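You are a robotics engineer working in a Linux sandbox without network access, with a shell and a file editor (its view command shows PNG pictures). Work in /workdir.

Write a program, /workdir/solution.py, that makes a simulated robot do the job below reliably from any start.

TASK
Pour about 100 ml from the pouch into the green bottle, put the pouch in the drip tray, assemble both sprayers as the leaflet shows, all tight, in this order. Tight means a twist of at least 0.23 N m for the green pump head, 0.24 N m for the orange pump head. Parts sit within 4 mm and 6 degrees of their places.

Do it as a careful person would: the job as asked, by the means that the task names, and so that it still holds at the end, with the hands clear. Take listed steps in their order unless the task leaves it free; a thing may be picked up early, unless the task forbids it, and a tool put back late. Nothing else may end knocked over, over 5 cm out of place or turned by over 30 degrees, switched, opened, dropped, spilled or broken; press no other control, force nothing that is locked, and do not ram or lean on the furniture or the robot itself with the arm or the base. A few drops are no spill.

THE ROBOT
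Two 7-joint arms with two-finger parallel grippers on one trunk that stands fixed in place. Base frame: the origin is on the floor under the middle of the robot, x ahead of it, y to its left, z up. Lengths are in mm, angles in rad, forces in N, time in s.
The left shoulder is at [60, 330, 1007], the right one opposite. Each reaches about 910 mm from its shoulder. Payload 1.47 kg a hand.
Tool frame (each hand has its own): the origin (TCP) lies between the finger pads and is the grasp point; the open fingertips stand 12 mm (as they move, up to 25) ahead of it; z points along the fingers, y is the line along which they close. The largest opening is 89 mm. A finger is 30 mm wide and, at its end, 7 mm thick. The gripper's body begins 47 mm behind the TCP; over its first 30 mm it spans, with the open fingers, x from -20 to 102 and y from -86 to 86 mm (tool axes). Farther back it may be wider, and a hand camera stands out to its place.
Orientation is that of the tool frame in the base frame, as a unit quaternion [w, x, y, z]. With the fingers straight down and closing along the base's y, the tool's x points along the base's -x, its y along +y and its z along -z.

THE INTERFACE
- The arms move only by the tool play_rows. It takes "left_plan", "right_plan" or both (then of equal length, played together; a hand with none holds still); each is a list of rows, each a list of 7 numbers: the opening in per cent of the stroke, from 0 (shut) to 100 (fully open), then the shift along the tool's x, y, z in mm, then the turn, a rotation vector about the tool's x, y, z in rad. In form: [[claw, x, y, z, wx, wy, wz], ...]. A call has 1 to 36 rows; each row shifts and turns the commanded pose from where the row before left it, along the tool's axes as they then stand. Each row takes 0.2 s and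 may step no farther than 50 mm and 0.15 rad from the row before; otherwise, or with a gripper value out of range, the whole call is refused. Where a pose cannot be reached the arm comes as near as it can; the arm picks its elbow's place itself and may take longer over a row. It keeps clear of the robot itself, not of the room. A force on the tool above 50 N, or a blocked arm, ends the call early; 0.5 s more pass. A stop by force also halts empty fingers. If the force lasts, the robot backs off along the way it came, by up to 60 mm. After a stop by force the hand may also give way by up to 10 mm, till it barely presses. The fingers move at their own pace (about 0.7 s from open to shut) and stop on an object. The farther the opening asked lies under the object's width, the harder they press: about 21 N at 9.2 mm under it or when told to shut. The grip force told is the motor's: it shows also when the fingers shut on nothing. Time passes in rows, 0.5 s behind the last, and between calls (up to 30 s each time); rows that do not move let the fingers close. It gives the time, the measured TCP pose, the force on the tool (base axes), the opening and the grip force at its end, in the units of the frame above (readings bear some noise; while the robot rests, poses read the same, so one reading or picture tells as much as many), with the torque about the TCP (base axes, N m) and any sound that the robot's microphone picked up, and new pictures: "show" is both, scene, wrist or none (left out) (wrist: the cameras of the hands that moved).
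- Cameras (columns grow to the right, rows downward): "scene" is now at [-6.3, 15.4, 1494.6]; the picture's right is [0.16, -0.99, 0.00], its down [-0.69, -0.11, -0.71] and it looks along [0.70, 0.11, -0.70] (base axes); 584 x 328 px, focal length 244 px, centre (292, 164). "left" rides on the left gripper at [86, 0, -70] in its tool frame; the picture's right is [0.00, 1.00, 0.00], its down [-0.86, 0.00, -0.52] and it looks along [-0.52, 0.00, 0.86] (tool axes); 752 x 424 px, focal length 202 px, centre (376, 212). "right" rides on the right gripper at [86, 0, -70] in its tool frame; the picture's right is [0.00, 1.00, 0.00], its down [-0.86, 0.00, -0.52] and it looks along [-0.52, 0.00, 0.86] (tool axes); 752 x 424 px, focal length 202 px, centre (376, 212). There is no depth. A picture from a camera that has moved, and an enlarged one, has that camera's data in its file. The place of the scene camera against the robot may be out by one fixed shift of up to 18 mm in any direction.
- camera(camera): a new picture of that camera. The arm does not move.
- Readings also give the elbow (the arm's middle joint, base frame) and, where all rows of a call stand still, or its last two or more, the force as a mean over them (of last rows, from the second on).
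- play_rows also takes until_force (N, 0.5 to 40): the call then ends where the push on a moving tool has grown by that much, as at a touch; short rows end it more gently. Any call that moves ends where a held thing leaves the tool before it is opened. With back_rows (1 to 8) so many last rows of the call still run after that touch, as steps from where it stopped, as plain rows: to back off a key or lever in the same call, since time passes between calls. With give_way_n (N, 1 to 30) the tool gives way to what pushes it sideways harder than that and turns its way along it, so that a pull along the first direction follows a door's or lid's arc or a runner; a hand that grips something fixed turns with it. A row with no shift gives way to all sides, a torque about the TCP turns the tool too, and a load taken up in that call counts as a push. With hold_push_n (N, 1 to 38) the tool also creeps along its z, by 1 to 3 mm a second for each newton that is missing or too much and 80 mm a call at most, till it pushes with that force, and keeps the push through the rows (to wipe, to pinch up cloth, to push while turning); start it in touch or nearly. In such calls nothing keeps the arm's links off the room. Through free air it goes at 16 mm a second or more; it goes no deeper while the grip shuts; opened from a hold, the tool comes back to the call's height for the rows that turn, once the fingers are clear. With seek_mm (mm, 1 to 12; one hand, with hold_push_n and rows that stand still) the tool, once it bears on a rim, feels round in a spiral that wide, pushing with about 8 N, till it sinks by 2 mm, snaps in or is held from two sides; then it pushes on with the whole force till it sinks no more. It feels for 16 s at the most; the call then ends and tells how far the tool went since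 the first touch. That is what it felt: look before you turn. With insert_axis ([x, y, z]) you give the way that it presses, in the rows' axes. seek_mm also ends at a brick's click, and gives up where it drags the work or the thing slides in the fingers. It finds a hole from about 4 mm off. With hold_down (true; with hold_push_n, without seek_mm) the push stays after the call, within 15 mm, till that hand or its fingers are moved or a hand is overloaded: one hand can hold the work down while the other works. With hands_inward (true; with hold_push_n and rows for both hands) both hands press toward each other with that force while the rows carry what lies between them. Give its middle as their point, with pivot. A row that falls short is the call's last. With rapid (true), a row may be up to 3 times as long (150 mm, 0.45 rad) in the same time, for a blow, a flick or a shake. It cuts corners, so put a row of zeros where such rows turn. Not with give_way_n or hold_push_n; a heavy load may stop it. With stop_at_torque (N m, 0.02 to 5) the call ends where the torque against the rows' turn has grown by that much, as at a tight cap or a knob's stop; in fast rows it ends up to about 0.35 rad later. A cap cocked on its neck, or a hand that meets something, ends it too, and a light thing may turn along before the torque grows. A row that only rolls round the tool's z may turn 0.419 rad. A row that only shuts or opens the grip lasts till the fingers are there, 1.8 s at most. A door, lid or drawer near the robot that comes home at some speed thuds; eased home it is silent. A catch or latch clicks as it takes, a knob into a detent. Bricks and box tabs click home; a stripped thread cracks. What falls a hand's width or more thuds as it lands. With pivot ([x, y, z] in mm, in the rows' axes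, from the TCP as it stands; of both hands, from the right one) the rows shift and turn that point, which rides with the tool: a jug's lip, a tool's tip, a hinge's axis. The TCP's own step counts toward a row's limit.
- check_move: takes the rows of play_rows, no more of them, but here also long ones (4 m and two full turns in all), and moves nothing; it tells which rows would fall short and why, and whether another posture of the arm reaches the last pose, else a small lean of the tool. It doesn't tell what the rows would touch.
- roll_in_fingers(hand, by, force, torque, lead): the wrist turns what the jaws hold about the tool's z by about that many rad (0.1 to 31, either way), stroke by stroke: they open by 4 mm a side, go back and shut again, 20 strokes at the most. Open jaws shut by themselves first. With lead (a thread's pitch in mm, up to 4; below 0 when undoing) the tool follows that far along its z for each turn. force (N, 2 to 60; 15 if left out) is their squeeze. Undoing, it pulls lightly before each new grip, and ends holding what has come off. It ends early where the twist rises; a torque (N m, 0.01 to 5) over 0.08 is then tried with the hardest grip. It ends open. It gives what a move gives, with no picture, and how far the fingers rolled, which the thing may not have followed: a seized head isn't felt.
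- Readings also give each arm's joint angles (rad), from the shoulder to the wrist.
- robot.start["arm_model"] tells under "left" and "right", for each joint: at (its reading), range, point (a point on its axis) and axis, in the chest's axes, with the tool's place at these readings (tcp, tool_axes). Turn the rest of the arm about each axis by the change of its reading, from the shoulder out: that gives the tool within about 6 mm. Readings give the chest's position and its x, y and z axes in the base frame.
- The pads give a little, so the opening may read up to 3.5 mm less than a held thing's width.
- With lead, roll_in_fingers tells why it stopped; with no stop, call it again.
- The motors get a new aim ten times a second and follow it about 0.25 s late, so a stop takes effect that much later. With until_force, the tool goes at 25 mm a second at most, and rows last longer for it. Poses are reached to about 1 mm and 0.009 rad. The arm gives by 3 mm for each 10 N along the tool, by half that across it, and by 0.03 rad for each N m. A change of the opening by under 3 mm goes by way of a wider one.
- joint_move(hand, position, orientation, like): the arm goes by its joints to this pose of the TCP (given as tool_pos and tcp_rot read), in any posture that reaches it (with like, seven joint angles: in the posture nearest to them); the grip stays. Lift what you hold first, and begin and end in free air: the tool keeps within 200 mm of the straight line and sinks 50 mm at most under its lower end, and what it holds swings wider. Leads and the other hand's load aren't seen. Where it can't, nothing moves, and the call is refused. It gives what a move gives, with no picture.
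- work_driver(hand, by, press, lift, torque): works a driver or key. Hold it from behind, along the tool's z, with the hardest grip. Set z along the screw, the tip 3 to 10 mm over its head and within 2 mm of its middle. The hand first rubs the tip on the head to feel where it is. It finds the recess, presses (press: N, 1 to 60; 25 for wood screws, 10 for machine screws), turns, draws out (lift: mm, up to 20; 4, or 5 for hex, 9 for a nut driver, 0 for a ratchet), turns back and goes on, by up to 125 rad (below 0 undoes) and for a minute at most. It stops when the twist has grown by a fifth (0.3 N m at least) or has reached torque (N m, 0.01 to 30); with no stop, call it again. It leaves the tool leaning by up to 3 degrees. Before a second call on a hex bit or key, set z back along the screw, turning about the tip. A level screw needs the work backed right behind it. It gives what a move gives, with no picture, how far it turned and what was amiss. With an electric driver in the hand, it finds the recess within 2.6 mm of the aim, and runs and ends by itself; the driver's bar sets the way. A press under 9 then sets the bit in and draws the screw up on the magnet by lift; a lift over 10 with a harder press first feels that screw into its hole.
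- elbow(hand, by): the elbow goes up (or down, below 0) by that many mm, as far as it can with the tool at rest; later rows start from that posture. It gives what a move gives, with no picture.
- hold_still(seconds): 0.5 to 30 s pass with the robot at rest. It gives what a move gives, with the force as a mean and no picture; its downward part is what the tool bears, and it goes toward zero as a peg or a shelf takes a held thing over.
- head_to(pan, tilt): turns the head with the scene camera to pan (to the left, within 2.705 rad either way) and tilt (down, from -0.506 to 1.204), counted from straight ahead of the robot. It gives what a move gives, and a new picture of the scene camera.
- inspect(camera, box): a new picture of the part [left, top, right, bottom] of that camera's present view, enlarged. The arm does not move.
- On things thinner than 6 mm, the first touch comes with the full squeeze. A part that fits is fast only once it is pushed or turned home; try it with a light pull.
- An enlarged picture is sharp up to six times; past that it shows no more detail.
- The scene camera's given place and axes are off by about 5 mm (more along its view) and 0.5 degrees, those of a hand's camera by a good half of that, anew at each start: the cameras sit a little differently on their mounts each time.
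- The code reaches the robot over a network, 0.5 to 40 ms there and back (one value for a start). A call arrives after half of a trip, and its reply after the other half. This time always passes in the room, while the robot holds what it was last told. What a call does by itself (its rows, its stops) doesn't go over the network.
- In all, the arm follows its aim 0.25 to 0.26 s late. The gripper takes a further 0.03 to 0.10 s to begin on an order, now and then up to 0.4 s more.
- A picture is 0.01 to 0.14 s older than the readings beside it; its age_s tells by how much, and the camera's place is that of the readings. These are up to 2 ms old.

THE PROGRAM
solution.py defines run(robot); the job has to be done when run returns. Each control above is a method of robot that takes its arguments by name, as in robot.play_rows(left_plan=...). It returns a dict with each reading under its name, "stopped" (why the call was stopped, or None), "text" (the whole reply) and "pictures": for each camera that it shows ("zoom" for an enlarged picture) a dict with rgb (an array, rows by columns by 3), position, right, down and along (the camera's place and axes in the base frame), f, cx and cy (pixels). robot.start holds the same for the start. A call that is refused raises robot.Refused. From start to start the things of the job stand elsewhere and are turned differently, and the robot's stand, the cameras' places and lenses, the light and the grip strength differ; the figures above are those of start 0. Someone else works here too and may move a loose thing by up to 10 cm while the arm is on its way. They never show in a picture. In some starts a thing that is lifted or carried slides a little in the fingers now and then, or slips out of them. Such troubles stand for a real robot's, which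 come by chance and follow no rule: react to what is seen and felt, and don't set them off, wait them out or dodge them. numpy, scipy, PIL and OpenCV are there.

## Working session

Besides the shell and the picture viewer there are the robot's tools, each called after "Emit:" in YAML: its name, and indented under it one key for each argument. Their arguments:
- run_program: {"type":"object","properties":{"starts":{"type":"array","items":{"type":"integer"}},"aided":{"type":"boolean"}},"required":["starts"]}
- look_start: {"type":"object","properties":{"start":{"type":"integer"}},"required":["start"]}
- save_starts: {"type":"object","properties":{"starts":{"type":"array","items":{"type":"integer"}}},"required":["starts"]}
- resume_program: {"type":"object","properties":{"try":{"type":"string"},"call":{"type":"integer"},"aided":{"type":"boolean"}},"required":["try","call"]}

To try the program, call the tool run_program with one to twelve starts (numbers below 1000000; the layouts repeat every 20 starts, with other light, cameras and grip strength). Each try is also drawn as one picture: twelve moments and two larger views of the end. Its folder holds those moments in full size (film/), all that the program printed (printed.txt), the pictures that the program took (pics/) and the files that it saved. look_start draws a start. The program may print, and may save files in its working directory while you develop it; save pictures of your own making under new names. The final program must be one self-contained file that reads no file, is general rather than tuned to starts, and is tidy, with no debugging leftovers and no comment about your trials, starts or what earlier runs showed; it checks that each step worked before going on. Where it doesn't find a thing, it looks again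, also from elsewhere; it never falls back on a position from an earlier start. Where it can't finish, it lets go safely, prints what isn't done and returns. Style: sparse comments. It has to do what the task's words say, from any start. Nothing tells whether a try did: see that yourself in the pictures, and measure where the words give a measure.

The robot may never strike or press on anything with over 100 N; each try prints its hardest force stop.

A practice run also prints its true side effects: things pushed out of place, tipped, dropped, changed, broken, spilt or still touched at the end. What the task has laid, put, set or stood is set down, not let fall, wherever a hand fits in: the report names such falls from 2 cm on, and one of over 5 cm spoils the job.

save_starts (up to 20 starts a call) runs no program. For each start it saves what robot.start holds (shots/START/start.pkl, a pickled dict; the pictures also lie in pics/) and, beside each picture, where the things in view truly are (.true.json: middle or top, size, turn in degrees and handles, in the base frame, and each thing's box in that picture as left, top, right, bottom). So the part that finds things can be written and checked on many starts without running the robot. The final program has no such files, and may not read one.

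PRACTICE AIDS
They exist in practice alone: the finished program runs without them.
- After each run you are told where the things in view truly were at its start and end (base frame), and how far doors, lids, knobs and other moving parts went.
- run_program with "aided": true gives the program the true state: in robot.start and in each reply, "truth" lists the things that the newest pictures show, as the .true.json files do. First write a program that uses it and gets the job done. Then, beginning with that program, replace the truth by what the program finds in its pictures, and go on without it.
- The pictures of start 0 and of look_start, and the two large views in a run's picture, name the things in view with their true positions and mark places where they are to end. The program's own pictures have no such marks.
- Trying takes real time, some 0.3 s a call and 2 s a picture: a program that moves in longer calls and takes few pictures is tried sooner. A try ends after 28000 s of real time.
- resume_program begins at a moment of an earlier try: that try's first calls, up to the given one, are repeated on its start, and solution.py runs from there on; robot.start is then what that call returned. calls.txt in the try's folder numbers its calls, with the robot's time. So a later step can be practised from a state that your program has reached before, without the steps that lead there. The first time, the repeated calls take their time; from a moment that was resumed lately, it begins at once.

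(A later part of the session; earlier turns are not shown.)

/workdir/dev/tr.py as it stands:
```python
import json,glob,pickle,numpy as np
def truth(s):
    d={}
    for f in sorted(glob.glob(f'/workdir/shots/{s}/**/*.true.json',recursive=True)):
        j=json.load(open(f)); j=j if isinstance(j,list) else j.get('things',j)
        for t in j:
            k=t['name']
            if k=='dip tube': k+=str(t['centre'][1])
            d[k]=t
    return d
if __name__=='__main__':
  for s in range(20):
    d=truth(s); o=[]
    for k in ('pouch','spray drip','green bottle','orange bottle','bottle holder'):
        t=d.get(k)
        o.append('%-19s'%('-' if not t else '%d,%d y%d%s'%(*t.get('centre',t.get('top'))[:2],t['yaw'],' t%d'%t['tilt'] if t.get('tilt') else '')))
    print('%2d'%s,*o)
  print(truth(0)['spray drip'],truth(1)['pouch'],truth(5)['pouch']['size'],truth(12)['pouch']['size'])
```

```bash
cd /workdir/dev; wc -l src/*.py; cat mk.sh mocks.sh; cat hook.py; ls /workdir/runs | tail -20
```

```text
   188 src/10_geom.py
   180 src/20_models.py
   106 src/30_views.py
   168 src/35_fit.py
   170 src/40_kin.py
   295 src/50_hand.py
   248 src/60_cell.py
   355 src/70_grips.py
   431 src/80_job.py
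  2141 total
#!/bin/bash
# mk.sh [stop] [tries] [resume_dir k]
cd /workdir/dev; (cat src/*.py | sed "s/for self.setbacks in range(6)/for self.setbacks in range(${2:-6})/"; echo; echo "STOP=${1:-99}"; if [ -n "$3" ]; then echo "RESUME=('$3',$4)"; else echo "RESUME=None"; fi; cat hook.py) > ../solution.py; python3 -m py_compile ../solution.py
[ -n "$3" ] && grep "STEP $4 " /workdir/runs/$3/log.txt; true
#!/bin/bash
cd /workdir/dev; export OMP_NUM_THREADS=1 OPENBLAS_NUM_THREADS=1
echo "$@" | tr ' ' '\n' | timeout 570 xargs -P2 -I{} sh -c 'python3 mock.py {} > /tmp/mock{}.txt 2>&1'; for n in "$@"; do uniq -c /tmp/mock$n.txt | cut -c6-; rm -f /tmp/mock$n.txt; done


import pickle, builtins, sys, time, traceback, json
_job=[]; _t0=time.time(); _log=open('log.txt','w')
def log(*a): builtins.print(*a,file=_log,flush=True)
def print(*a):
    log('##',*a,'cpu %.0f wall %.0f'%(time.process_time(),time.time()-_t0))
    if str(a[0]).startswith('Setback'): log('##  ',[f'{f.name}:{f.lineno}' for f in traceback.extract_tb(sys.exc_info()[2]) if f.name!='w']); _P(open(f'setback{_job[0].robot.n}.pk','wb')).dump((0,_job[0].__dict__))
    if not str(a[0]).startswith('Done'): builtins.print(str(a[0])[:100])
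np.set_printoptions(precision=2, suppress=True, linewidth=200)
_N={'bottle':'bottle','head':'pump head','trigger':'trigger lever','nozzle':'nozzle','hood':'sprayer hood'}
_M={'bottle':[0,0,75],'head':[1,0,26],'trigger':[0,0,7],'nozzle':[0,0,8.4],'hood':[0,0,12.2],'holder':[0,0,19],'pouch':[0,0,125.4],'tube':[0,0,78],'tray':[0,0,4]}
class Proxy:
    def __init__(s,r): s.r=r; s.start=r.start; s.Refused=r.Refused; s.n=0; s.truth={}; s.last={}
    def __getattr__(s,name):
        def f(**k):
            s.n+=1; assert s.n<4000; t0=time.time()
            try: r=getattr(s.r,name)(**k)
            except s.Refused as e: log(f'#{s.n} REFUSED',name,str(e)[:200]); raise
            new={}
            for t in r.get('truth') or []: new.setdefault(t['name'],[]).append(dict(t,n=s.n))
            s.truth.update(new); notes=s.watch(r,new)
            fr=sys._getframe(1); who=[]
            while fr and len(who)<3:
                if fr.f_code.co_name not in('call','play','go','wait','w'): who.append(fr.f_code.co_name)
                fr=fr.f_back
            who='<'.join(who)
            if 'left_tool_pos' in r:
                ex=[l for l in r['text'].split('\n') if 'reach' in l or not l.startswith(('t:', 'left_', 'right_', 'chest', 'head pan','left joints allow','right joints allow'))]
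                hs=['left'] if 'left_plan' in k else ['right'] if 'right_plan' in k else [k['hand']] if 'hand' in k else ['left','right']
                log(f"#{s.n} t={r['t']:.0f} {who} ~{time.time()-t0:.1f}",*[f"{h[0].upper()} {r[h+'_tool_pos']} F{r.get(h+'_mean force',r[h+'_force'])} Tz{r[h+'_torque'][2]} w{r[h+'_width']}".replace(', ',' ') for h in hs],' | '.join(ex))
            else: log(f'#{s.n} pic {k["camera"]} {who} ~{time.time()-t0:.1f}')
            for x in notes: log(x)
            return r
        return f
    def watch(s,r,new):
        out=[]
        if 'left_tool_pos' not in r: return out
        Ts={h:pose(r[h+'_tool_pos'],Rotation.from_quat(np.roll(r[h+'_tcp_rot'],-1)).as_matrix()) for h in('left','right')}
        held={_tn(h.load):h.name for h in(_job[0].hands if _job else()) if h.load}
        for name,cs in new.items():
            if name in held: cs=[min(cs,key=lambda c:norm(at(Ts[held[name]])-c.get('centre',c.get('top'))))]
            if len(cs)>1: s.last.pop(name,0); continue
            c=cs[0]; p=np.array(c.get('centre',c.get('top')),float); h=held.get(name); q=apply(inv(Ts[h]),p) if h else p
            l=s.last.get(name)
            if l and l[0]==h and norm(l[1]-q)<2.5: continue
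            if l and l[0]==h and (h or name!='dip tube'): out.append(f"!! {'slid' if h else 'moved'} {name} by {((Ts[h][:3,:3] if h else np.eye(3))@(q-l[1])).round()} tilt {l[2]}>{c.get('tilt')} yaw {c.get('yaw')}")
            s.last[name]=(h,q,c.get('tilt'))
        return out
def _tn(t): return {'holder':'bottle holder','pouch':'pouch','tray':'spray drip','tube':'dip tube'}.get(t.kind) or f'{t.colour} {_N.get(t.kind)}'
def _err(job,t):
    c=job.robot.truth.get(_tn(t))
    if t.T is None or t.kind not in _M: return ''
    m=apply(t.T,_M[t.kind])
    if not c: return f'{t} at {m.round(1)} yaw {np.degrees(bearing(t.T[:3,0])):.0f} lean {np.degrees(lean(t.T)):.0f}'
    c=min(c,key=lambda c:norm(m-c.get('centre',c.get('top'))))
    dy=0 if len(t.shape.spins)>1 else np.degrees(wrap(bearing(t.T[:3,0])-rad(c['yaw'])))
    if t.kind=='tray': dy=(dy+90)%180-90
    e=np.r_[m-c.get('centre',c.get('top')),dy,np.degrees(lean(t.T))-c.get('tilt',0)].round(1)
    return f"{t} err {e} tilt {c.get('tilt')} age {job.robot.n-c['n']}"
def _wrap(cls,name,after):
    f=getattr(cls,name)
    def w(self,*a,**k):
        r=f(self,*a,**k); after(self,*a); return r
    setattr(cls,name,w)
_wrap(Cell,'survey',lambda s:[log('== survey',_err(s,t)) for t in s.loose()+[s.tray]])
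_wrap(Cell,'first_sight',lambda s,v:[log('== mount',at(h.mount),rotvec(h.mount[:3,:3])*1000,h.grey) for h in s.hands])
_wrap(Cell,'study',lambda s,t:log('== study',_err(s,t)))
_wrap(Cell,'restudy',lambda s,h,t:log('== restudy',_err(s,t)))
_wrap(Cell,'confirm',lambda s,h,t:log('== confirm',_err(s,t)))
_wrap(Cell,'examine',lambda s,h,*o:log('== examine',*[_err(s,t) for t in(h.load,*o)],'in hand',at(h.hold@h.grip.T).round(1),np.degrees(rotvec((h.hold@h.grip.T)[:3,:3])).round(1)))
_filling=filling
def filling(*a):
    r=_filling(*a); log('   level %.0f'%r); return r
_align,_recognise=align,recognise
def align(t,poses,views,*a,**k):
    r=_align(t,poses,views,*a,**k)
    if sys._getframe(1).f_code.co_name in('refine','confirm','pour'): i=(r[1]-.12*(np.arange(len(poses))>0)).argmax(); log('   fit',t,len(views),'q',r[1][i].round(2),'moved',(apply(r[0][i],_M[t.kind])-apply(poses[0],_M[t.kind])).round(1),np.degrees(twist(poses[0],r[0][i])).round(1))
    return r
def recognise(t,*a):
    r=_recognise(t,*a); (r[1]>.3 or sys._getframe(1).f_code.co_name=='study') and log('   rec',t,at(r[0]).round(),'lean %.0f q %.2f lead %.2f'%(np.degrees(lean(r[0])),*r[1:])); return r
_photo=Cell.photo; _shots=open('shots.pk','wb')
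def w(s,hand,*a,**k):
    v=_photo(s,hand,*a,**k); v.n=s.robot.n
    pickle.dump(dict(n=v.n,truth=s.robot.truth,who=[f.name for f in traceback.extract_stack()[-4:-1]],hand=hand.name,given=v.given,f=v.f,centre=v.centre,mount=hand.mount,grey=hand.grey,screens=[(x.T,x.half,x.radius) for x in v.screens],T={str(t):t.T for t in s.things},pieces={str(t):[str(p) for p in t.pieces[1:]] for t in s.things}),_shots); _shots.flush()
    return v
Cell.photo=w
_known={**{k:globals()[k] for k in('Job','Hand','Thing','Solid','View','Linkage','Grip')},**{'S'+k:v for k,v in SHAPES.items()},**{f'G{k}{i}':g for k,v in {**GRIPS,**{'r'+k:v for k,v in RESCUES.items()},'b':BODY_GRIPS,'h':HEAD_GRIPS}.items() for i,g in enumerate(v)}}
_ids={id(v):k for k,v in _known.items()}
class _P(pickle.Pickler):
    def persistent_id(s,o): return 'none' if isinstance(o,(Proxy,View)) else _ids.get(id(o))
class _U(pickle.Unpickler):
    def persistent_load(s,k): return _known.get(k)
_attempt=Job.attempt
def w(s,step,*a):
    k=w.k; w.k+=1; _job[:]=[s]
    if RESUME and k<RESUME[1] or k>=STOP: return True
    if RESUME and k==RESUME[1]:
        r=s.robot; n,d=_U(open(f'/workdir/runs/{RESUME[0]}/state{k}.pk','rb')).load(); s.__dict__.update(d); s.robot=r; r.n=n
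        for h in s.hands: h.cell=s
        for t in s.things:
            if t.kind=='bottle' and t.parent and len(t.outline)==48: t.widen(rings((35,30.3)))
    s.wait(); _P(open(f'state{k}.pk','wb')).dump((s.robot.n,s.__dict__)); log('## STEP',k,step.__name__,*a,'at call',s.robot.n)
    try: return _attempt(s,step,*a)
    except Exception: log('## CRASH',traceback.format_exc()); raise
w.k=0; Job.attempt=w
_run=run
def run(robot):
    p=Proxy(robot)
    if RESUME: p.start=pickle.load(open('/workdir/shots/0/start.pkl','rb'))
    _run(p)
047_start10
047_start11
047_start15
047_start16
047_start18
047_start3
047_start7
048_start0
048_start1
048_start10
048_start11
048_start15
048_start16
048_start18
048_start3
048_start6
048_start7
048_start8
048_start9
049_start3
```

```bash
cd /workdir/dev; cat src/80_job.py
```

```text
# ---------------------------------------------------------------- the job

LIP = np.array([61, 0, 231.0])
DOSE, ML_PER_MM, ML_PER_NEWTON = 100, 1.95, 102
DRY_TILT = 64  # degrees; nothing runs out of the pouch yet
RUN_DOWN, LEAD, TIGHT = 5.6, 0.58, 0.42  # mm, mm per rad, N m

# A part goes along `way` to `T`, both in its parent's frame. It starts `standoff` mm before,
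# meets the `rim` so many mm before if it is off by more than `play`, and `stops` this near if not.
Seat = collections.namedtuple("Seat", "T way standoff rim play stops")
SEATS = {
    "bottle": Seat(pose([75, 0, 8]), -Z, 50, 30, 1.8, 6),
    "tube": Seat(pose([0, 0, 9]), -Z, 162, 147, 7.0, 12),
    "head": Seat(pose([0, 0, 140.3]), -Z, 42, 13, 1.5, 4),
    "trigger": Seat(pose([24, 0, 21.5], axes(X, -Z)), -X, 65, 18, 1.5, 3),
    "nozzle": Seat(pose([34.3, 0, 43.5], axes(X, -Z)), -X, 55, 8, 2.0, 6),
    "hood": Seat(pose([-9, 0, 33]), -Z, 50, 21, 2.0, 5),
}
FEELERS = np.vstack([0 * X, heading(rad([0, 180, 120, 300, 60, 240])), 2 * heading(rad(np.arange(20, 380, 40)))])


def tipping(bottle, way, degrees):
    """Poses of the pouch as it tips toward a bearing, till its lip is just over the bottle's mouth."""
    tilt = rad(np.array(degrees, float))
    above = np.maximum(10 + 24 / np.tan(np.clip(tilt, 0.25, 1.57)), 230 * np.cos(tilt) - 82)
    before = 38 * np.cos(np.minimum(1.3 * tilt, 1.57)) ** 2
    lip = at(bottle) + np.outer(150 + above, Z) - np.outer(before, heading(way))
    return pose(lip, rot(way * Z) @ rot(np.outer(tilt, Y))) @ pose(-LIP)


def filling(view, bottle):
    """How many ml the bottle holds, from how high its far wall shows blue. The label hides more than 100."""
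    ahead = unit((at(bottle.T) - at(view.T)) * (X + Y))
    depths = np.arange(1, 52, 0.5)
    points = (at(bottle.T) + 20 * ahead + np.outer(np.arange(-14, 14, 0.5), np.cross(Z, ahead))
              + np.outer(depths + 2, Z)[:, None])
    wet = ndimage.median_filter((view.sample(view.mask("blue"), points) > 0).mean(1), 7) > 0.55
    return ML_PER_MM * depths[wet].max(initial=0)


def swivels(T, angle):
    return [about(at(T), share * angle * Z) for share in (0.25, 0.5, 0.75, 1)]


class Job(Handler):
    full_weight, tilt = None, DRY_TILT

    def watching(self, hand, T, alone):
        """Ways to bring the camera down to where it sees the level in a bottle at this pose edge on."""
        eyes = viewpoints(at(T) + 45 * Z, (200, 260, 340, 440), range(-180, 180, 10), (0, 4), np.pi)
        places, bottle = at(eyes @ LENS), self.parts["bottle", "green"]
        screens = self.screens(bottle, self.pouch) if alone else self.screens(bottle) + hand.other.solids()
        hidden = blocked(places[:, None], at(T) + rings((15, 30), (15, 50))[::4], screens).any(1)
        bias = np.where(hidden, np.inf, norm(places - at(T)) / 200 + (places[:, 2] - T[2, 3] - 55) / 10)
        return eyes[:, None], Space(hand, skip=[bottle, self.pouch] * alone, alone=alone), hand_balls(STROKE), bias

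    def pouring(self, T):
        ways = rad(np.arange(-180, 180, 15))
        tips = np.array([tipping(T, way, range(0, 100, 16)) for way in ways])
        use = Use(self, self.pouch, tips, self.whim(len(ways)), [self.parts["bottle", "green"]], lets_go=False)
        for hand in self.hands:
            eyes, *rest = self.watching(hand.other, T, True)
            apart = np.abs(wrap(bearing(at(T) - at(eyes @ LENS)) - ways)) > 1.1
            costs = hand.other.rate(eyes, *rest, enough=np.inf, least=12)[0]
            use.bias[hand] += np.where(apart, costs[:, None] / 4, np.inf).min(0)
        return use

    def can_pour(self, T):
        use = self.pouring(T)
        return any(use.costs(*choice).min() < 7 + self.setbacks for choice in options(self.hands, GRIPS["pouch"][:3]))

    def stowing(self):
        askew = np.tile([0, 10, -10, 20, -20, 28, -28], 2)
        poses = self.tray.T @ upright(4 * Z, rad(askew + np.repeat([0, 180], 7)))
        return Use(self, self.pouch, lowering(poses), np.abs(askew) / 12, [self.tray], any_grip=True)

    def weigh(self, hand, seconds):
        self.wait(seconds)
        return -hand.force[2] * ML_PER_NEWTON

    def level(self, hand, bottle):
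        return filling(self.photo(hand, apply(bottle.T, rings((26, 0), (26, 160)))), bottle)

    def trickle(self, hand, bottle, way):
        """Tip the pouch bit by bit until it runs, and back when the bottle has its dose."""
        def tip_to(*degrees):
            hand.go(*tipping(bottle.T, way, degrees) @ inv(hand.hold))

        levels, losses = [self.level(hand.other, bottle)] * 3, []
        try:
            tip_to(*np.arange(DRY_TILT, self.tilt, 1), self.tilt)
            while self.tilt < 98:
                levels.append(self.level(hand.other, bottle))
                losses.append(self.full_weight + hand.force[2] * ML_PER_NEWTON)
                flow = np.clip((levels[-1] - levels[-3]) / 2, 0, 10)
                if levels[-1] + 0.6 * flow > DOSE - 6 or sum(losses[-8:]) / 8 > DOSE + 10:
                    break
                if flow < 1.5:
                    self.tilt += 0.6
                    tip_to(self.tilt)
        finally:
            tip_to(*np.arange(self.tilt - 3, DRY_TILT, -3), DRY_TILT)
            self.tilt -= 3

    def pour(self):
        bottle = self.parts["bottle", "green"]
        if not self.carrier(self.pouch):
            self.gather([block([-65, -40, 0], [65, 40, 255]).moved(self.tray.T)])
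        if lean(bottle.T) > 0.1 or not self.can_pour(bottle.T):
            spots_ = (spot for spot in self.free_spots(bottle, [640, 60]) if self.can_pour(pose(spot)))
            self.bring(bottle, self.standing(bottle, itertools.islice(spots_, 4)))
        use = self.pouring(bottle.T)
        hand = self.take(self.pouch, use, self.stowing())
        way = bearing(self.offer(hand, use, bottle)[0, :3, 0])
        hand.other.park()
        if not bottle.wet:
            self.full_weight = self.weigh(hand, 25)
        hand.go(*tipping(bottle.T, way, range(0, DRY_TILT, 4)) @ inv(hand.hold))
        self.examine(hand)
        hand.settle(tipping(bottle.T, way, [DRY_TILT])[0] @ inv(hand.hold))
        hand.other.begin(*self.watching(hand.other, bottle.T, False), enough=20, least=10)
        view = self.photo(hand.other, apply(bottle.T, bottle.outline))
        if align(bottle, bottle.T[None], [view], (4, 3), self.screens(bottle), 5 * NUDGE)[1][0] < 0.25:
            raise Trouble(f"the {bottle} is not under the spout")
        bottle.wet = True
        for _ in range(4):
            seen = self.level(hand.other, bottle)
            weighed = self.full_weight - self.weigh(hand, 25) if self.tilt != DRY_TILT else 0
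            if seen > DOSE - 12 or weighed > DOSE - 6:
                break
            self.trickle(hand, bottle, way)
            self.wait(2)
        else:
            raise Trouble("too little has run into the bottle")
        print(f"Poured {seen:.0f} ml by the level and {weighed:.0f} ml by the weight.")
        hand.other.park()
        hand.go(*tipping(bottle.T, way, range(DRY_TILT, -1, -4)) @ inv(hand.hold))
        hand.exit = None

    def stow(self):
        self.bring(self.pouch, self.stowing())
        self.study(self.pouch)
        foot = apply(inv(self.tray.T) @ self.pouch.T, self.pouch.outline[self.pouch.outline[:, 2] < 1])
        if lean(self.pouch.T) > 0.1 or (np.abs(foot[:, :2]) > [92, 50]).any():
            raise Trouble("the pouch does not stand in the tray")
        self.pouch.seat_on(self.tray)

    def crowding(self, poses):
        """The loose things, and for each whether it is in the way of the holder at each pose."""
        things = [thing for thing in self.loose() if thing.kind not in ("holder", "tube")]
        crowds = []
        for thing in things:
            local = np.abs(apply(inv(poses) @ thing.T, thing.shape.balls[:, :3]))[..., :2]
            beside = norm(np.maximum(local - [120, 42], 0)) - thing.shape.balls[:, 3]
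            to_axis = norm(np.abs(apply(inv(poses), thing.middle()))[:, :2] - [75, 0])
            crowds.append((beside.min(1) < 22) | (to_axis < 100))
        return things, np.array(crowds)

    def site_holder(self):
        """Have the holder where both hands can work on both bottles, with room round it."""
        holder = self.holder
        sites = np.array([holder.T] + [upright([x, y, MAT], rad(yaw + askew)) for x, y, yaw, askew in
                                       itertools.product(range(575, 650, 15), range(-80, 61, 20), (-90, 90), (-15, 0, 15))])
        left, right = (norm((apply(sites, [[-75, 0, 0], [75, 0, 0]]) - hand.link.shoulder)[..., :2])
                       for hand in self.hands)
        corners = apply(inv(self.mat.T) @ sites, mirrored((-120, 42, 0), (120, 42, 0)))
        fixed = clearance(apply(sites, holder.shape.balls[:, :3]), 60, solids_of([self.stand, self.tray]))
        workable = ((np.minimum(left, right) < 640) & (np.maximum(left, right) < 730)).all(1)
        workable &= (corners[..., 0].min(1) > -168) & (fixed > 0)
        things, crowds = self.crowding(sites)
        cost = (2 * crowds.sum(0) + np.maximum(left, right).max(1) / 30 + norm(twist(holder.T, sites))
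                + 2 * (np.arange(len(sites)) > 0) + self.whim(len(sites)) + np.where(workable, 0, np.inf))
        best = cost.argmin()
        reserved = [solid.moved(sites[best]) for solid in (
            block([-135, -55, 0], [135, 55, 72]), block([-110, -35, 0], [110, 35, 205]))]
        for thing in sorted(itertools.compress(things, crowds[:, best]), key=lambda thing: -thing.middle()[2]):
            self.put_aside(thing, reserved)
        if best > 0:
            self.bring(holder, Use(self, holder, lowering(sites[[best]])))
        self.study(holder)
        if norm(at(holder.T) - at(sites[best])) > 20 or lean(holder.T) > 0.05:
            raise Trouble("the holder does not stand where it should")
        self.gather(reserved)

    def seat(self, part, parent):
        seat = SEATS[part.kind]
        if part.kind == "bottle" and part.colour == "green":
            return seat._replace(T=shifted(seat.T, -150 * X))
        return seat

    def ways_in(self, part, parent, poses):
        seat = self.seat(part, parent)
        ways = legs(shifted(seat.T, -seat.standoff * seat.way), seat.T)
        return (poses[:, None, None] @ ways @ part.shape.spins[:, None]).reshape(-1, 2, 4, 4)

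    def insert(self, hand, parent, planned):
        """Push the load to its seat. Where it bears on the rim, feel for the opening close by."""
        part, seat = hand.load, self.seat(hand.load, parent)
        goal = parent.T @ seat.T
        if part.shape.is_round or parent.shape.is_round:
            goal = pose(at(goal), axes(goal[:3, 2], planned[:3, 0]))
        way = parent.T[:3, :3] @ seat.way
        target, self.sounds = goal @ inv(hand.hold), ""
        for offset in seat.play * FEELERS @ goal[:3, :3].T:
            aim = shifted(target, offset)
            if part.kind == "tube":  # it can only hang askew
                aim = about(at(target), np.cross(way, offset) / 150) @ target
            try:
                hand.settle(shifted(aim, -(seat.rim + 6) * way), 0.5)
                hand.exit = shifted(hand.aim, (seat.rim + 6 - seat.standoff) * way)
                if not hand.feel((seat.rim + 12) * way, 3, step=2 + seat.rim / 50) and way[2] < -0.5:
                    raise Trouble(f"the {part} meets nothing at its seat")
            except Slipped:  # it may have fallen into its seat
                hand.jaws(hand.grip.opening)
                part.T = goal
                hand.clasp(part, hand.grip)
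                hand.load = part
                return goal, way
            if "snap" in self.sounds or (at(target) - at(hand.T)) @ way < seat.stops:
                return goal, way
            hand.go(shifted(hand.aim, -4 * way))
        raise Trouble(f"the {part} does not go in")

    def drop_in(self, part, parent):
        use = Use(self, part, self.ways_in(part, parent, parent.T[None]), near=[parent, self.holder])
        hand = self.take(part, use)
        goal, _ = self.insert(hand, parent, self.offer(hand, use, parent)[-1])
        hand.load, part.T = None, goal
        part.seat_on(parent)
        if part.kind == "bottle":
            part.widen(rings((35, 30.3)))
        hand.let_go()

    def fit_bottle(self, colour):
        if self.setbacks and not self.holder.riders and not any(hand.load for hand in self.hands):
            self.site_holder()
        if not self.parts["bottle", colour].parent:
            self.drop_in(self.parts["bottle", colour], self.holder)

    def fit_tube(self, colour):
        if not self.parts["tube", colour].parent:
            self.drop_in(self.parts["tube", colour], self.parts["bottle", colour])

    def twist_felt(self, hand):
        readings = []
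        for _ in range(4):
            self.wait()
            readings.append((hand.torque[2] - hand.other.torque[2]) / 2)
        return np.mean(readings)

    def screw(self, hand, head, bottle):
        """Run the head down in half turns while the bottle can still slip, then tighten it by feel."""
        start, depth = hand.T, bottle.T[2, 3] + SEATS["head"].T[2, 3] - head.T[2, 3]

        def wound(stroke, angle, push):
            sunk = min(LEAD * (stroke * np.pi + angle), RUN_DOWN - np.clip(depth, 0, RUN_DOWN))
            return about(at(head.T), -angle * Z) @ shifted(start, -(sunk + push) * Z)

        hand.other.jaws(49)
        felt = [0] * 6
        for stroke in range(6):
            if stroke == 3:
                hand.other.jaws(0)
            for angle in np.linspace(0, np.pi, 40)[1:] if stroke >= 3 else ():
                hand.go(wound(stroke, angle, 4), angle=0.03)
                felt.append(self.twist_felt(hand))
                if np.mean(felt[-3:]) > TIGHT or np.mean(felt[-2:]) > TIGHT + 0.1 or np.mean(felt[-6:]) > TIGHT - 0.07:
                    hand.go(wound(stroke, angle - 0.03, 0))
                    return
            if stroke < 3:
                hand.go(*(wound(stroke, angle, 5) for angle in np.linspace(0, np.pi, 5)), angle=0.14)
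            hand.go(wound(stroke, np.pi, 0))
            hand.jaws(hand.grip.opening)
            hand.go(*(wound(stroke, angle, -28) for angle in np.linspace(np.pi, 0, 3)), wound(stroke + 1, 0, 0),
                    step=15, angle=0.145)
            hand.jaws(0)
            hand.hold = hand.hold @ turn(np.pi * Z)
        raise Trouble(f"the {head} does not get tight")

    def fit_head(self, colour):
        head, bottle, tube = (self.parts[kind, colour] for kind in ("head", "bottle", "tube"))
        near = [bottle, tube, self.holder]
        if head.parent:
            self.restudy(self.hands[int(head.T[1, 3] < 0)], head)
            hand = self.hold_on(options(self.hands, GRIPS["head"][:2]), head, swivels(head.T, -3.2), near, True)
            self.hold_on(options([hand.other], BODY_GRIPS), bottle, near=near)
        else:
            ways = self.ways_in(head, bottle, bottle.T @ attitudes((0 * X, 24)))
            ways = np.concatenate([ways] + [move @ ways[:, 1:] for move in swivels(bottle.T, -3.2)], 1)
            use = Use(self, head, ways, self.whim(len(ways)), near)
            for hand in self.hands:
                use.bias[hand] += min(self.reach(hand.other, grip, bottle, bottle.T[None], (), near)[0]
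                                      for grip in BODY_GRIPS)
            hand = self.take(head, use)
            planned = self.offer(hand, use, bottle)[0]
            self.hold_on(options([hand.other], BODY_GRIPS), bottle, near=near)
            self.insert(hand, bottle, planned)
            hand.load = None
            head.seat_on(bottle)
        self.screw(hand, head, bottle)
        yaw = bearing((hand.T @ hand.hold)[:3, 0])
        head.T = upright([*at(hand.T @ hand.hold)[:2], MAT + 8 + SEATS["head"].T[2, 3] - RUN_DOWN], yaw)
        hand.let_go()
        hand.other.let_go()
        hand.other.park()

    def swivel(self, head, yaw):
        """Turn a sprayer in the holder so that it points this way."""
        for _ in range(5):
            hand = self.hands[int(head.T[1, 3] < 0)]
            hand.other.park()
            self.restudy(hand, head)
            angle = wrap(yaw - bearing(head.T[:3, 0]))
            if abs(angle) < 0.05:
                return
            grips = HOODED_GRIPS if self.parts["hood", head.colour].parent else GRIPS["head"][:2]
            moves = swivels(head.T, angle if abs(angle) < 2.2 else angle / 2)
            hand = self.hold_on(options(self.hands, grips), head, moves, head.parent.family(), True)
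            hand.go(*(move @ hand.aim for move in moves), angle=0.1)
            head.parent.move(moves[-1] @ head.parent.T)
            hand.let_go()
        raise Trouble(f"the {head} does not turn")

    def press_home(self, hand, goal, way):
        """Push till the part snaps in. If that isn't heard, try it with a light pull."""
        for _ in range(7):
            if "snap" in self.sounds or -hand.force @ way > 14:
                break
            hand.play(shifted(hand.aim, 2 * way))
        if "snap" not in self.sounds:
            hand.play(shifted(goal, -5 * way) @ inv(hand.hold))
            self.wait(6)
            if hand.force @ way < (2.5 if hand.other.grip else 0.4):
                raise Trouble(f"the {hand.load} has not snapped in")
        hand.play(shifted(hand.aim, way * ((at(goal @ inv(hand.hold)) - at(hand.aim)) @ way)))

    def snapping(self, part, head, poses):
        """The use of fitting a part to the head at any of its poses."""
        use = Use(self, part, self.ways_in(part, head, poses), near=head.parent.family(), skip=head.family())
        for hand in self.hands if part.kind != "hood" else ():
            use.helper = np.repeat(poses, len(part.shape.spins), 0) @ HEAD_GRIPS[0].T
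            steadying = [self.reach(hand.other, grip, head, poses, (), head.parent.family()) for grip in HEAD_GRIPS]
            bias = np.min(steadying, 0) + 2 * (np.arange(len(poses)) > 0) + self.whim(len(poses))
            use.bias[hand] += np.repeat(bias, len(part.shape.spins))
        return use

    def present(self, head, part):
        """Turn the head toward the hand that will bring the part."""
        yaws = bearing(head.T[:3, 0]) + rad(np.arange(0, 360, 15))
        use = self.snapping(part, head, upright(at(head.T), yaws))
        costs = [use.costs(*choice) + min(self.reach(*choice, part, part.T[None], lifting(part))[0], 10)
                 for choice in options(self.hands, GRIPS[part.kind])]
        self.swivel(head, yaws[np.min(costs, 0).argmin() // len(part.shape.spins)])

    def snap_on(self, kind, colour):
        part, head = self.parts[kind, colour], self.parts["head", colour]
        if part.parent:
            return
        if not self.carrier(part):
            self.present(head, part)
        use = self.snapping(part, head, head.T[None])
        hand = self.take(part, use)
        planned = self.offer(hand, use, head)[-1]
        if kind != "hood":
            self.hold_on(options([hand.other], HEAD_GRIPS), head, near=head.parent.family())
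        goal, way = self.insert(hand, head, planned)
        self.press_home(hand, goal, way)
        hand.load, part.T = None, goal
        head.merge(part)
        hand.let_go()
        hand.other.withdraw()

    def line_up(self):
        for colour in COLOURS:
            self.swivel(self.parts["head", colour], bearing(self.holder.T[:3, 0]))
        self.park()

    def free_hands(self, keep):
        """Back out of close quarters, and set down what is held unless it is of a kind to keep."""
        for hand in sorted(self.hands, key=lambda hand: not hand.load):
            with contextlib.suppress(Trouble):
                hand.withdraw()
        for hand in self.hands:
            thing = hand.load
            if thing and thing.kind not in keep:
                with contextlib.suppress(Trouble):
                    hand.other.park()
                    if thing.kind == "tube":
                        self.set_down(hand, Use(self, thing, lowering(hand.origin[None], 156), near=[self.stand]))
                    else:
                        self.set_down(hand, self.standing(thing, self.free_spots(thing, at(hand.origin)[:2])))

    def attempt(self, step, *arguments):
        """Do a step. After a setback, clear the hands, look round again and start the step over."""
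        for self.setbacks in range(6):
            try:
                if self.setbacks:
                    self.free_hands(keep=SHAPES if self.setbacks % 2 else ["tube"])
                if (self.setbacks or self.unseen) and not any(hand.load for hand in self.hands):
                    self.survey()
                step(*arguments)
                return True
            except (Trouble, self.robot.Refused) as trouble:
                print(f"Setback: {trouble}.")
        return False

    def steps(self):
        yield "pour into the green bottle", self.pour
        yield "put the pouch in the drip tray", self.stow
        yield "set out the holder", self.site_holder
        for kind, step in (("bottle", self.fit_bottle), ("tube", self.fit_tube), ("head", self.fit_head)):
            for colour in COLOURS:
                yield f"fit the {colour} sprayer's {kind}", step, colour
        for colour in COLOURS:
            for kind in ("trigger", "nozzle", "hood"):
                yield f"fit the {colour} {kind}", self.snap_on, kind, colour
        yield "line up the sprayers", self.line_up


def run(robot):
    job = Job(robot)
    steps = list(job.steps())
    while steps and job.attempt(*steps[0][1:]):
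        print(f"Done: {steps.pop(0)[0]}.")
    if steps:
        with contextlib.suppress(Trouble, robot.Refused):
            job.free_hands(keep=())
            job.park()
        print(f"Not done: {', '.join(name for name, *_ in steps)}.")
```

```bash
cd /workdir/dev; (export OMP_NUM_THREADS=1 OPENBLAS_NUM_THREADS=1; echo 1 10 6 17 18 0 2 3 4 5 7 8 9 11 12 13 14 15 16 19 | tr ' ' '\n' | nohup xargs -P2 -I{} sh -c 'python3 mock.py {} > /tmp/mockall{}.txt 2>&1' >/dev/null 2>&1 &) ; cat src/50_hand.py
```

```text
# ---------------------------------------------------------------- moving an arm

NEAREST = 310  # the tool stays this far ahead of the trunk
TABLE_TOP = block([455, -900, TABLE - 60], [1250, 900, TABLE])
FURNITURE = [block([965, -900, TABLE], [1250, 900, 1020]),  # the leaflet stands somewhere here
             block([-200, -490, 0], [215, 490, TABLE]), block([-200, -390, 0], [115, 390, 870]),
             block([-200, -200, 0], [110, 200, 1000]), post(60, 1000, 1400), post(110, 1400, 1600),
             block([500, -900, 1520], [1250, 900, 2000])]


class Space:
    """What a hand has to keep clear of. It may come close to the ground and to `near` things."""

    def __init__(self, hand, near=(), skip=(), alone=False):
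        cell = hand.cell
        skip = [*skip, *(hand.load.family() if hand.load else [])]
        things = [thing for thing in cell.things if thing not in skip]
        near = [cell.mat, *near]
        self.close = [TABLE_TOP] + solids_of(thing for thing in things if thing in near)
        self.wide = FURNITURE + solids_of(thing for thing in things if thing not in near)
        self.wide += cell.unseen + ([] if alone else hand.other.solids())

    def gap(self, centres, radii):
        touch = clearance(centres, radii, self.close)
        return np.minimum(clearance(centres, radii, self.wide), np.where(touch < -0.3, touch + 2.3, ROOMY))


class Hand:
    def __init__(self, cell, name, start):
        self.cell, self.name = cell, name
        self.side = 1 if name == "left" else -1
        self.link = Linkage(start["arm_model"][name], start["chest position"])
        self.other = self.load = self.hold = self.grip = self.origin = self.exit = None
        self.lens, self.mount, self.grey = start["pictures"][name], np.eye(4), None
        self.pixels = np.array(np.shape(self.lens["rgb"])[1::-1], float)
        self.read(start)
        self.aim, self.opening = self.T, self.width
        self.rest = np.array([0.5 * self.side, -0.3, 0, 1.85, 0, 1.4, 0])

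    def read(self, reply):
        def reading(key):
            return np.array(reply[f"{self.name}_{key}"], float)

        self.T = pose(reading("tool_pos"), Rotation.from_quat(np.roll(reading("tcp_rot"), -1)).as_matrix())
        self.q = reading("joint angles") * self.link.signs
        self.width, self.torque = float(reading("width")), reading("torque")
        self.force = reading("mean force" if f"{self.name}_mean force" in reply else "force")
        if self.load:
            self.load.move(self.T @ self.hold)

    def frame(self, T, points):
        """Where the camera shows the points with the tool at this pose, in shares of its picture."""
        d = apply(inv(T @ LENS @ self.mount), points)
        return ([self.lens["cx"], self.lens["cy"]] + self.lens["f"] * d[..., :2] / np.maximum(d[..., 2:], 1)) / self.pixels

    def solids(self):
        return [s.moved(self.T) for s in hand_solids(self.width)] + self.link.solids(self.q)

    def balls(self):
        """Balls that cover the hand and its load, in the tool frame."""
        if not self.load:
            return hand_balls(self.width)
        extra = self.load.shape.balls
        return np.vstack([hand_balls(self.width), np.c_[apply(self.hold, extra[:, :3]), extra[:, 3]]])

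    def rows(self, path):
        steps = inv(path[:-1]) @ path[1:]
        claw = np.full(len(steps), np.clip(self.opening / STROKE * 100, 0, 100))
        return np.column_stack([claw, at(steps), rotvec(steps[:, :3, :3])]).tolist()

    def play(self, *keys, step=40.0, angle=0.13, **options):
        """Move along straight legs through the key poses."""
        path = [self.aim]
        for key in keys:
            path += list(between(legs(path[-1], key), step, angle)[1:])
        for first in range(0, len(path) - 1, 36):
            part = np.array(path[first:first + 37])
            reply = self.cell.call("play_rows", **{f"{self.name}_plan": self.rows(part)}, **options)
            cut_short = reply["stopped"] or "out of reach" in reply["text"]
            self.aim = self.T if cut_short else part[-1]
            if cut_short:
                break
        return reply

    def go(self, *keys, **options):
        reply = self.play(*keys, **options)
        if reply["stopped"]:
            raise Trouble(f"the {self.name} arm was stopped: {reply['stopped']}")
        if norm(at(self.T) - at(keys[-1])) > 8:
            raise NoWay(f"the {self.name} arm fell short")

    def settle(self, T, within=0.7):
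        """Go to a pose in free air and take up what the arm falls short by."""
        self.go(T)
        for _ in range(2):
            if norm(at(T) - at(self.T)) > within:
                self.play(shifted(self.aim, 0.6 * (at(T) - at(self.T))))

    def feel(self, shift, force, step=3.0):
        """Move slowly by this much at most, and tell whether the hand met something."""
        return bool(self.play(shifted(self.aim, shift), step=step, until_force=force)["stopped"])

    def jaws(self, opening):
        self.opening = float(np.clip(opening, 0, STROKE))
        return self.play(self.aim)

    def jump(self, q):
        """Go to a posture by the joints, and tell whether the controller took the order."""
        T = self.link.tool(q)
        try:
            reply = self.cell.call(
                "joint_move", hand=self.name, position=at(T).tolist(), like=(q * self.link.signs).tolist(),
                orientation=np.roll(Rotation.from_matrix(T[:3, :3]).as_quat(), 1).tolist())
        except self.cell.robot.Refused:
            return False
        self.aim = self.T if reply["stopped"] else T
        if reply["stopped"]:
            raise Trouble(f"the {self.name} arm was stopped: {reply['stopped']}")
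        return True

    def sweep(self, start, end):
        """Take the tool along a way that is straight in joint space.

        joint_move keeps to such a way only if it is short and the wrist isn't bent back.
        """
        path = self.link.tool(np.linspace(start, end, 13))
        way = at(path)
        if end[5] > UNBENT:
            bulge = norm(way - np.linspace(way[0], way[-1], 13)).max()
            hasty = self.load and norm(np.diff(way, axis=0)).sum() > 300
            if hasty or bulge > 150 or way[:, 2].min() < way[[0, -1], 2].min() - 35:
                self.sweep(start, (start + end) / 2)
                self.sweep((start + end) / 2, end)
                return
            if self.jump(end):
                return
        rows = max(norm(np.diff(way, axis=0)).max() / 44, norm(twist(path[:-1], path[1:])).max() / 0.135)
        self.go(*self.link.tool(np.linspace(start, end, int(12 * rows) + 2)[1:]), step=49, angle=0.148)

    def rate(self, strokes, space, balls, bias=0.0, enough=6, least=2.0):
        """Cost of each stroke (a row of key poses), inf if it won't do, and its first posture.

        The likelier strokes are tried first, until enough of them are good.
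        """
        centres, radii = balls[:, :3], balls[:, 3]
        slack = np.minimum(self.link.slack(strokes), strokes[..., 0, 3] - NEAREST).min(1)
        bias = bias + np.where(slack > 0, np.maximum(30 - slack, 0) / 30, np.inf)
        order = np.argsort(bias)[:np.isfinite(bias).sum()]
        costs, firsts = np.full(len(strokes), np.inf), np.zeros((len(strokes), 7))
        for k in range(0, len(order), 48):
            if np.isfinite(costs).sum() >= enough:
                break
            some = order[k:k + 48]
            some = some[space.gap(apply(strokes[some], centres), radii).min(1) > least]
            if len(some) == 0:
                continue
            Q, comfort = self.link.postures(strokes[some, 0])
            i, j = np.nonzero(np.isfinite(comfort))
            if len(i) == 0:
                continue
            path = between(strokes[some], 12, 0.1)
            gap = space.gap(apply(path, centres), radii).min(1)[i]
            joints, sound = self.link.track(Q[i, j], between(strokes[some[i]], 50, 0.2))
            gap = np.minimum(gap, space.gap(*self.link.balls(joints)).min(1))
            comfort[i, j] += np.where(sound & (gap > least), 2 * (1 - gap / ROOMY) ** 2, np.inf)
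            comfort += (0.4 if self.load else 0.1) * np.abs(Q - self.q).max(-1)
            costs[some] = bias[some] + comfort.min(1)
            firsts[some] = Q[np.arange(len(some)), comfort.argmin(1)]
        return costs, firsts

    def begin(self, strokes, space, balls, bias=0.0, **options):
        """Travel to the start of the best of these strokes, and tell which it is."""
        costs, firsts = self.rate(strokes, space, balls, bias, **options)
        for best in np.argsort(costs)[:min(np.isfinite(costs).sum(), 5)]:
            with contextlib.suppress(NoWay):
                self.travel(firsts[best])
                return best
        raise NoWay(f"the {self.name} arm has no room or reach")

    def stopovers(self, goal, scattered):
        """Postures through which a way from here to the goal may lead."""
        anchors = np.linspace(self.q, goal, 5)
        T = self.link.tool(anchors)
        inward = unit((self.link.shoulder - at(T)) * (X + Y))
        ends = [backed(T, 50), backed(T, 110)]
        ends += [shifted(T, up * Z + back * inward) for up, back in (
            (50, 0), (110, 30), (200, 80), (300, 160), (40, 130), (130, 230))]
        nod = rot(0.6 * np.cross(Z, T[:, :3, 2]))
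        ends += [pose(at(T) + up * Z, nod @ T[:, :3, :3]) for up in (30, 130)]
        starts = np.tile(T, (len(ends), 1, 1))
        joints, sound = self.link.track(np.tile(anchors, (len(ends), 1)),
                                        between(legs(starts, np.vstack(ends)), 60, 1))
        direct = np.array([shifted(T[0], share * (at(T[-1]) - at(T[0])) + up * Z) for up in (30, 120)
                           for share in (0.2, 0.5, 0.8)])
        direct[:, :3, :3] = np.tile(T[1:4, :3, :3], (2, 1, 1))
        midway, comfort = self.link.postures(direct)
        homes = [np.append(self.rest[:n], q[n:]) for q in (self.q, goal) for n in (4, 6)]
        nodes = np.vstack([joints[sound, -1], midway[np.isfinite(comfort)], homes, self.rest])
        seeds = CHANCE.choice(np.vstack([nodes, [self.q, goal] * 15]), scattered)
        extra = seeds + CHANCE.normal(size=seeds.shape) * [0.25, 0.2, 0.25, 0.2, 0.6, 0.5, 0.6]
        return np.vstack([nodes, np.clip(extra, self.link.low + 0.15, self.link.high - 0.15)])

    def route(self, goal, margin, scattered, low):
        """Postures that lead to the goal by joint moves with this much room, or None.

        A low route keeps the tool close over the table.
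        """
        space, balls = Space(self), self.balls()
        solids = space.close + space.wide
        nearest, highest = (490, 90 + max(self.T[2, 3], self.link.tool(goal)[2, 3], 900)) if low else (NEAREST, 2000)

        def gaps(Q):
            T = self.link.tool(Q)
            return np.min([clearance(apply(T, balls[:, :3]), balls[:, 3], solids), T[:, 0, 3] - nearest,
                           clearance(*self.link.balls(Q), solids) + 8, highest - T[:, 2, 3]], 0)

        def free(a, b):
            Q = np.linspace(a, b, int(np.abs(b - a) @ [40, 40, 30, 35, 20, 20, 8]) + 3)
            gap = gaps(Q)
            ramp = np.arange(len(Q)) * 0.7 - 1.5
            if (gap < np.minimum(margin, np.minimum(gap[0] + ramp, gap[-1] + ramp[::-1]))).any():
                return False
            path = self.link.tool(np.linspace(a, b, len(Q) // 8 + 3))
            if self.load and self.load.wet:
                leans = lean(path @ self.hold)
                if leans.max() > max(leans[0], leans[-1]) + 0.2:
                    return False
            if b[5] > UNBENT:
                return True
            joints, sound = self.link.track(a[None], path[None])
            return sound[0] and np.abs(joints[0, -1] - b)[3:].max() < 0.2

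        if free(self.q, goal):
            return [goal]
        nodes = self.stopovers(goal, scattered)
        nodes = np.vstack([self.q, goal, nodes[gaps(nodes) > margin]])
        lengths = 0.7 + norm(nodes[:, None] - nodes)
        checked = set()
        while True:
            previous = csgraph.dijkstra(lengths, indices=1, return_predecessors=True)[1]
            if previous[0] < 0:
                return None
            way = [0]
            while way[-1] != 1:
                way.append(previous[way[-1]])
            for a, b in zip(way, way[1:]):
                if (a, b) not in checked and not free(nodes[a], nodes[b]):
                    lengths[b, a] = 0
                    break
                checked.add((a, b))
            else:
                return list(nodes[way[1:]])

    def travel(self, goal):
        if np.abs(goal - self.q).max() < 0.1 and norm(at(self.link.tool(goal)) - at(self.T)) < 1.5:
            return
        ways = (self.route(goal, margin, scattered, low) for low in ([True, False] if self.load else [False])
                for margin, scattered in ((18, 0), (10, 60), (6, 120)))
        way = next(filter(None, ways), None)
        if way is None:
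            raise NoWay(f"the {self.name} arm finds no way")
        for start, end in zip([self.q] + way, way):
            self.sweep(start, end)

    def park(self):
        if not self.grip:
            self.travel(self.rest)

    def clasp(self, thing, grip):
        """Move in on the thing from close by and shut the fingers, which centres it between them."""
        target, self.exit, self.grip = thing.T @ grip.T, thing.T @ grip.entry, grip
        self.settle(self.exit)
        if self.feel(at(target) - at(self.exit), 5, step=5):
            raise Trouble(f"the fingers met something on their way to the {thing}")
        self.hold = pose(apply(inv(self.T), at(target)) * (X + Z)) @ inv(grip.T)
        self.jaws(0)
        if abs(self.width - grip.width) > grip.leeway:
            raise Trouble(f"the fingers missed the {thing}")
        thing.move(self.T @ self.hold)

    def let_go(self):
        self.exit = self.aim @ inv(self.grip.T) @ self.grip.entry
        self.withdraw()

    def withdraw(self):
        """Leave close quarters by the way that the hand came in."""
        if self.grip and not self.load:
            if self.opening < self.grip.opening:
                self.jaws(self.grip.opening)
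            self.grip = self.hold = None
        way_out, self.exit = self.exit, None
        if way_out is not None:
            self.go(way_out, step=15)
```

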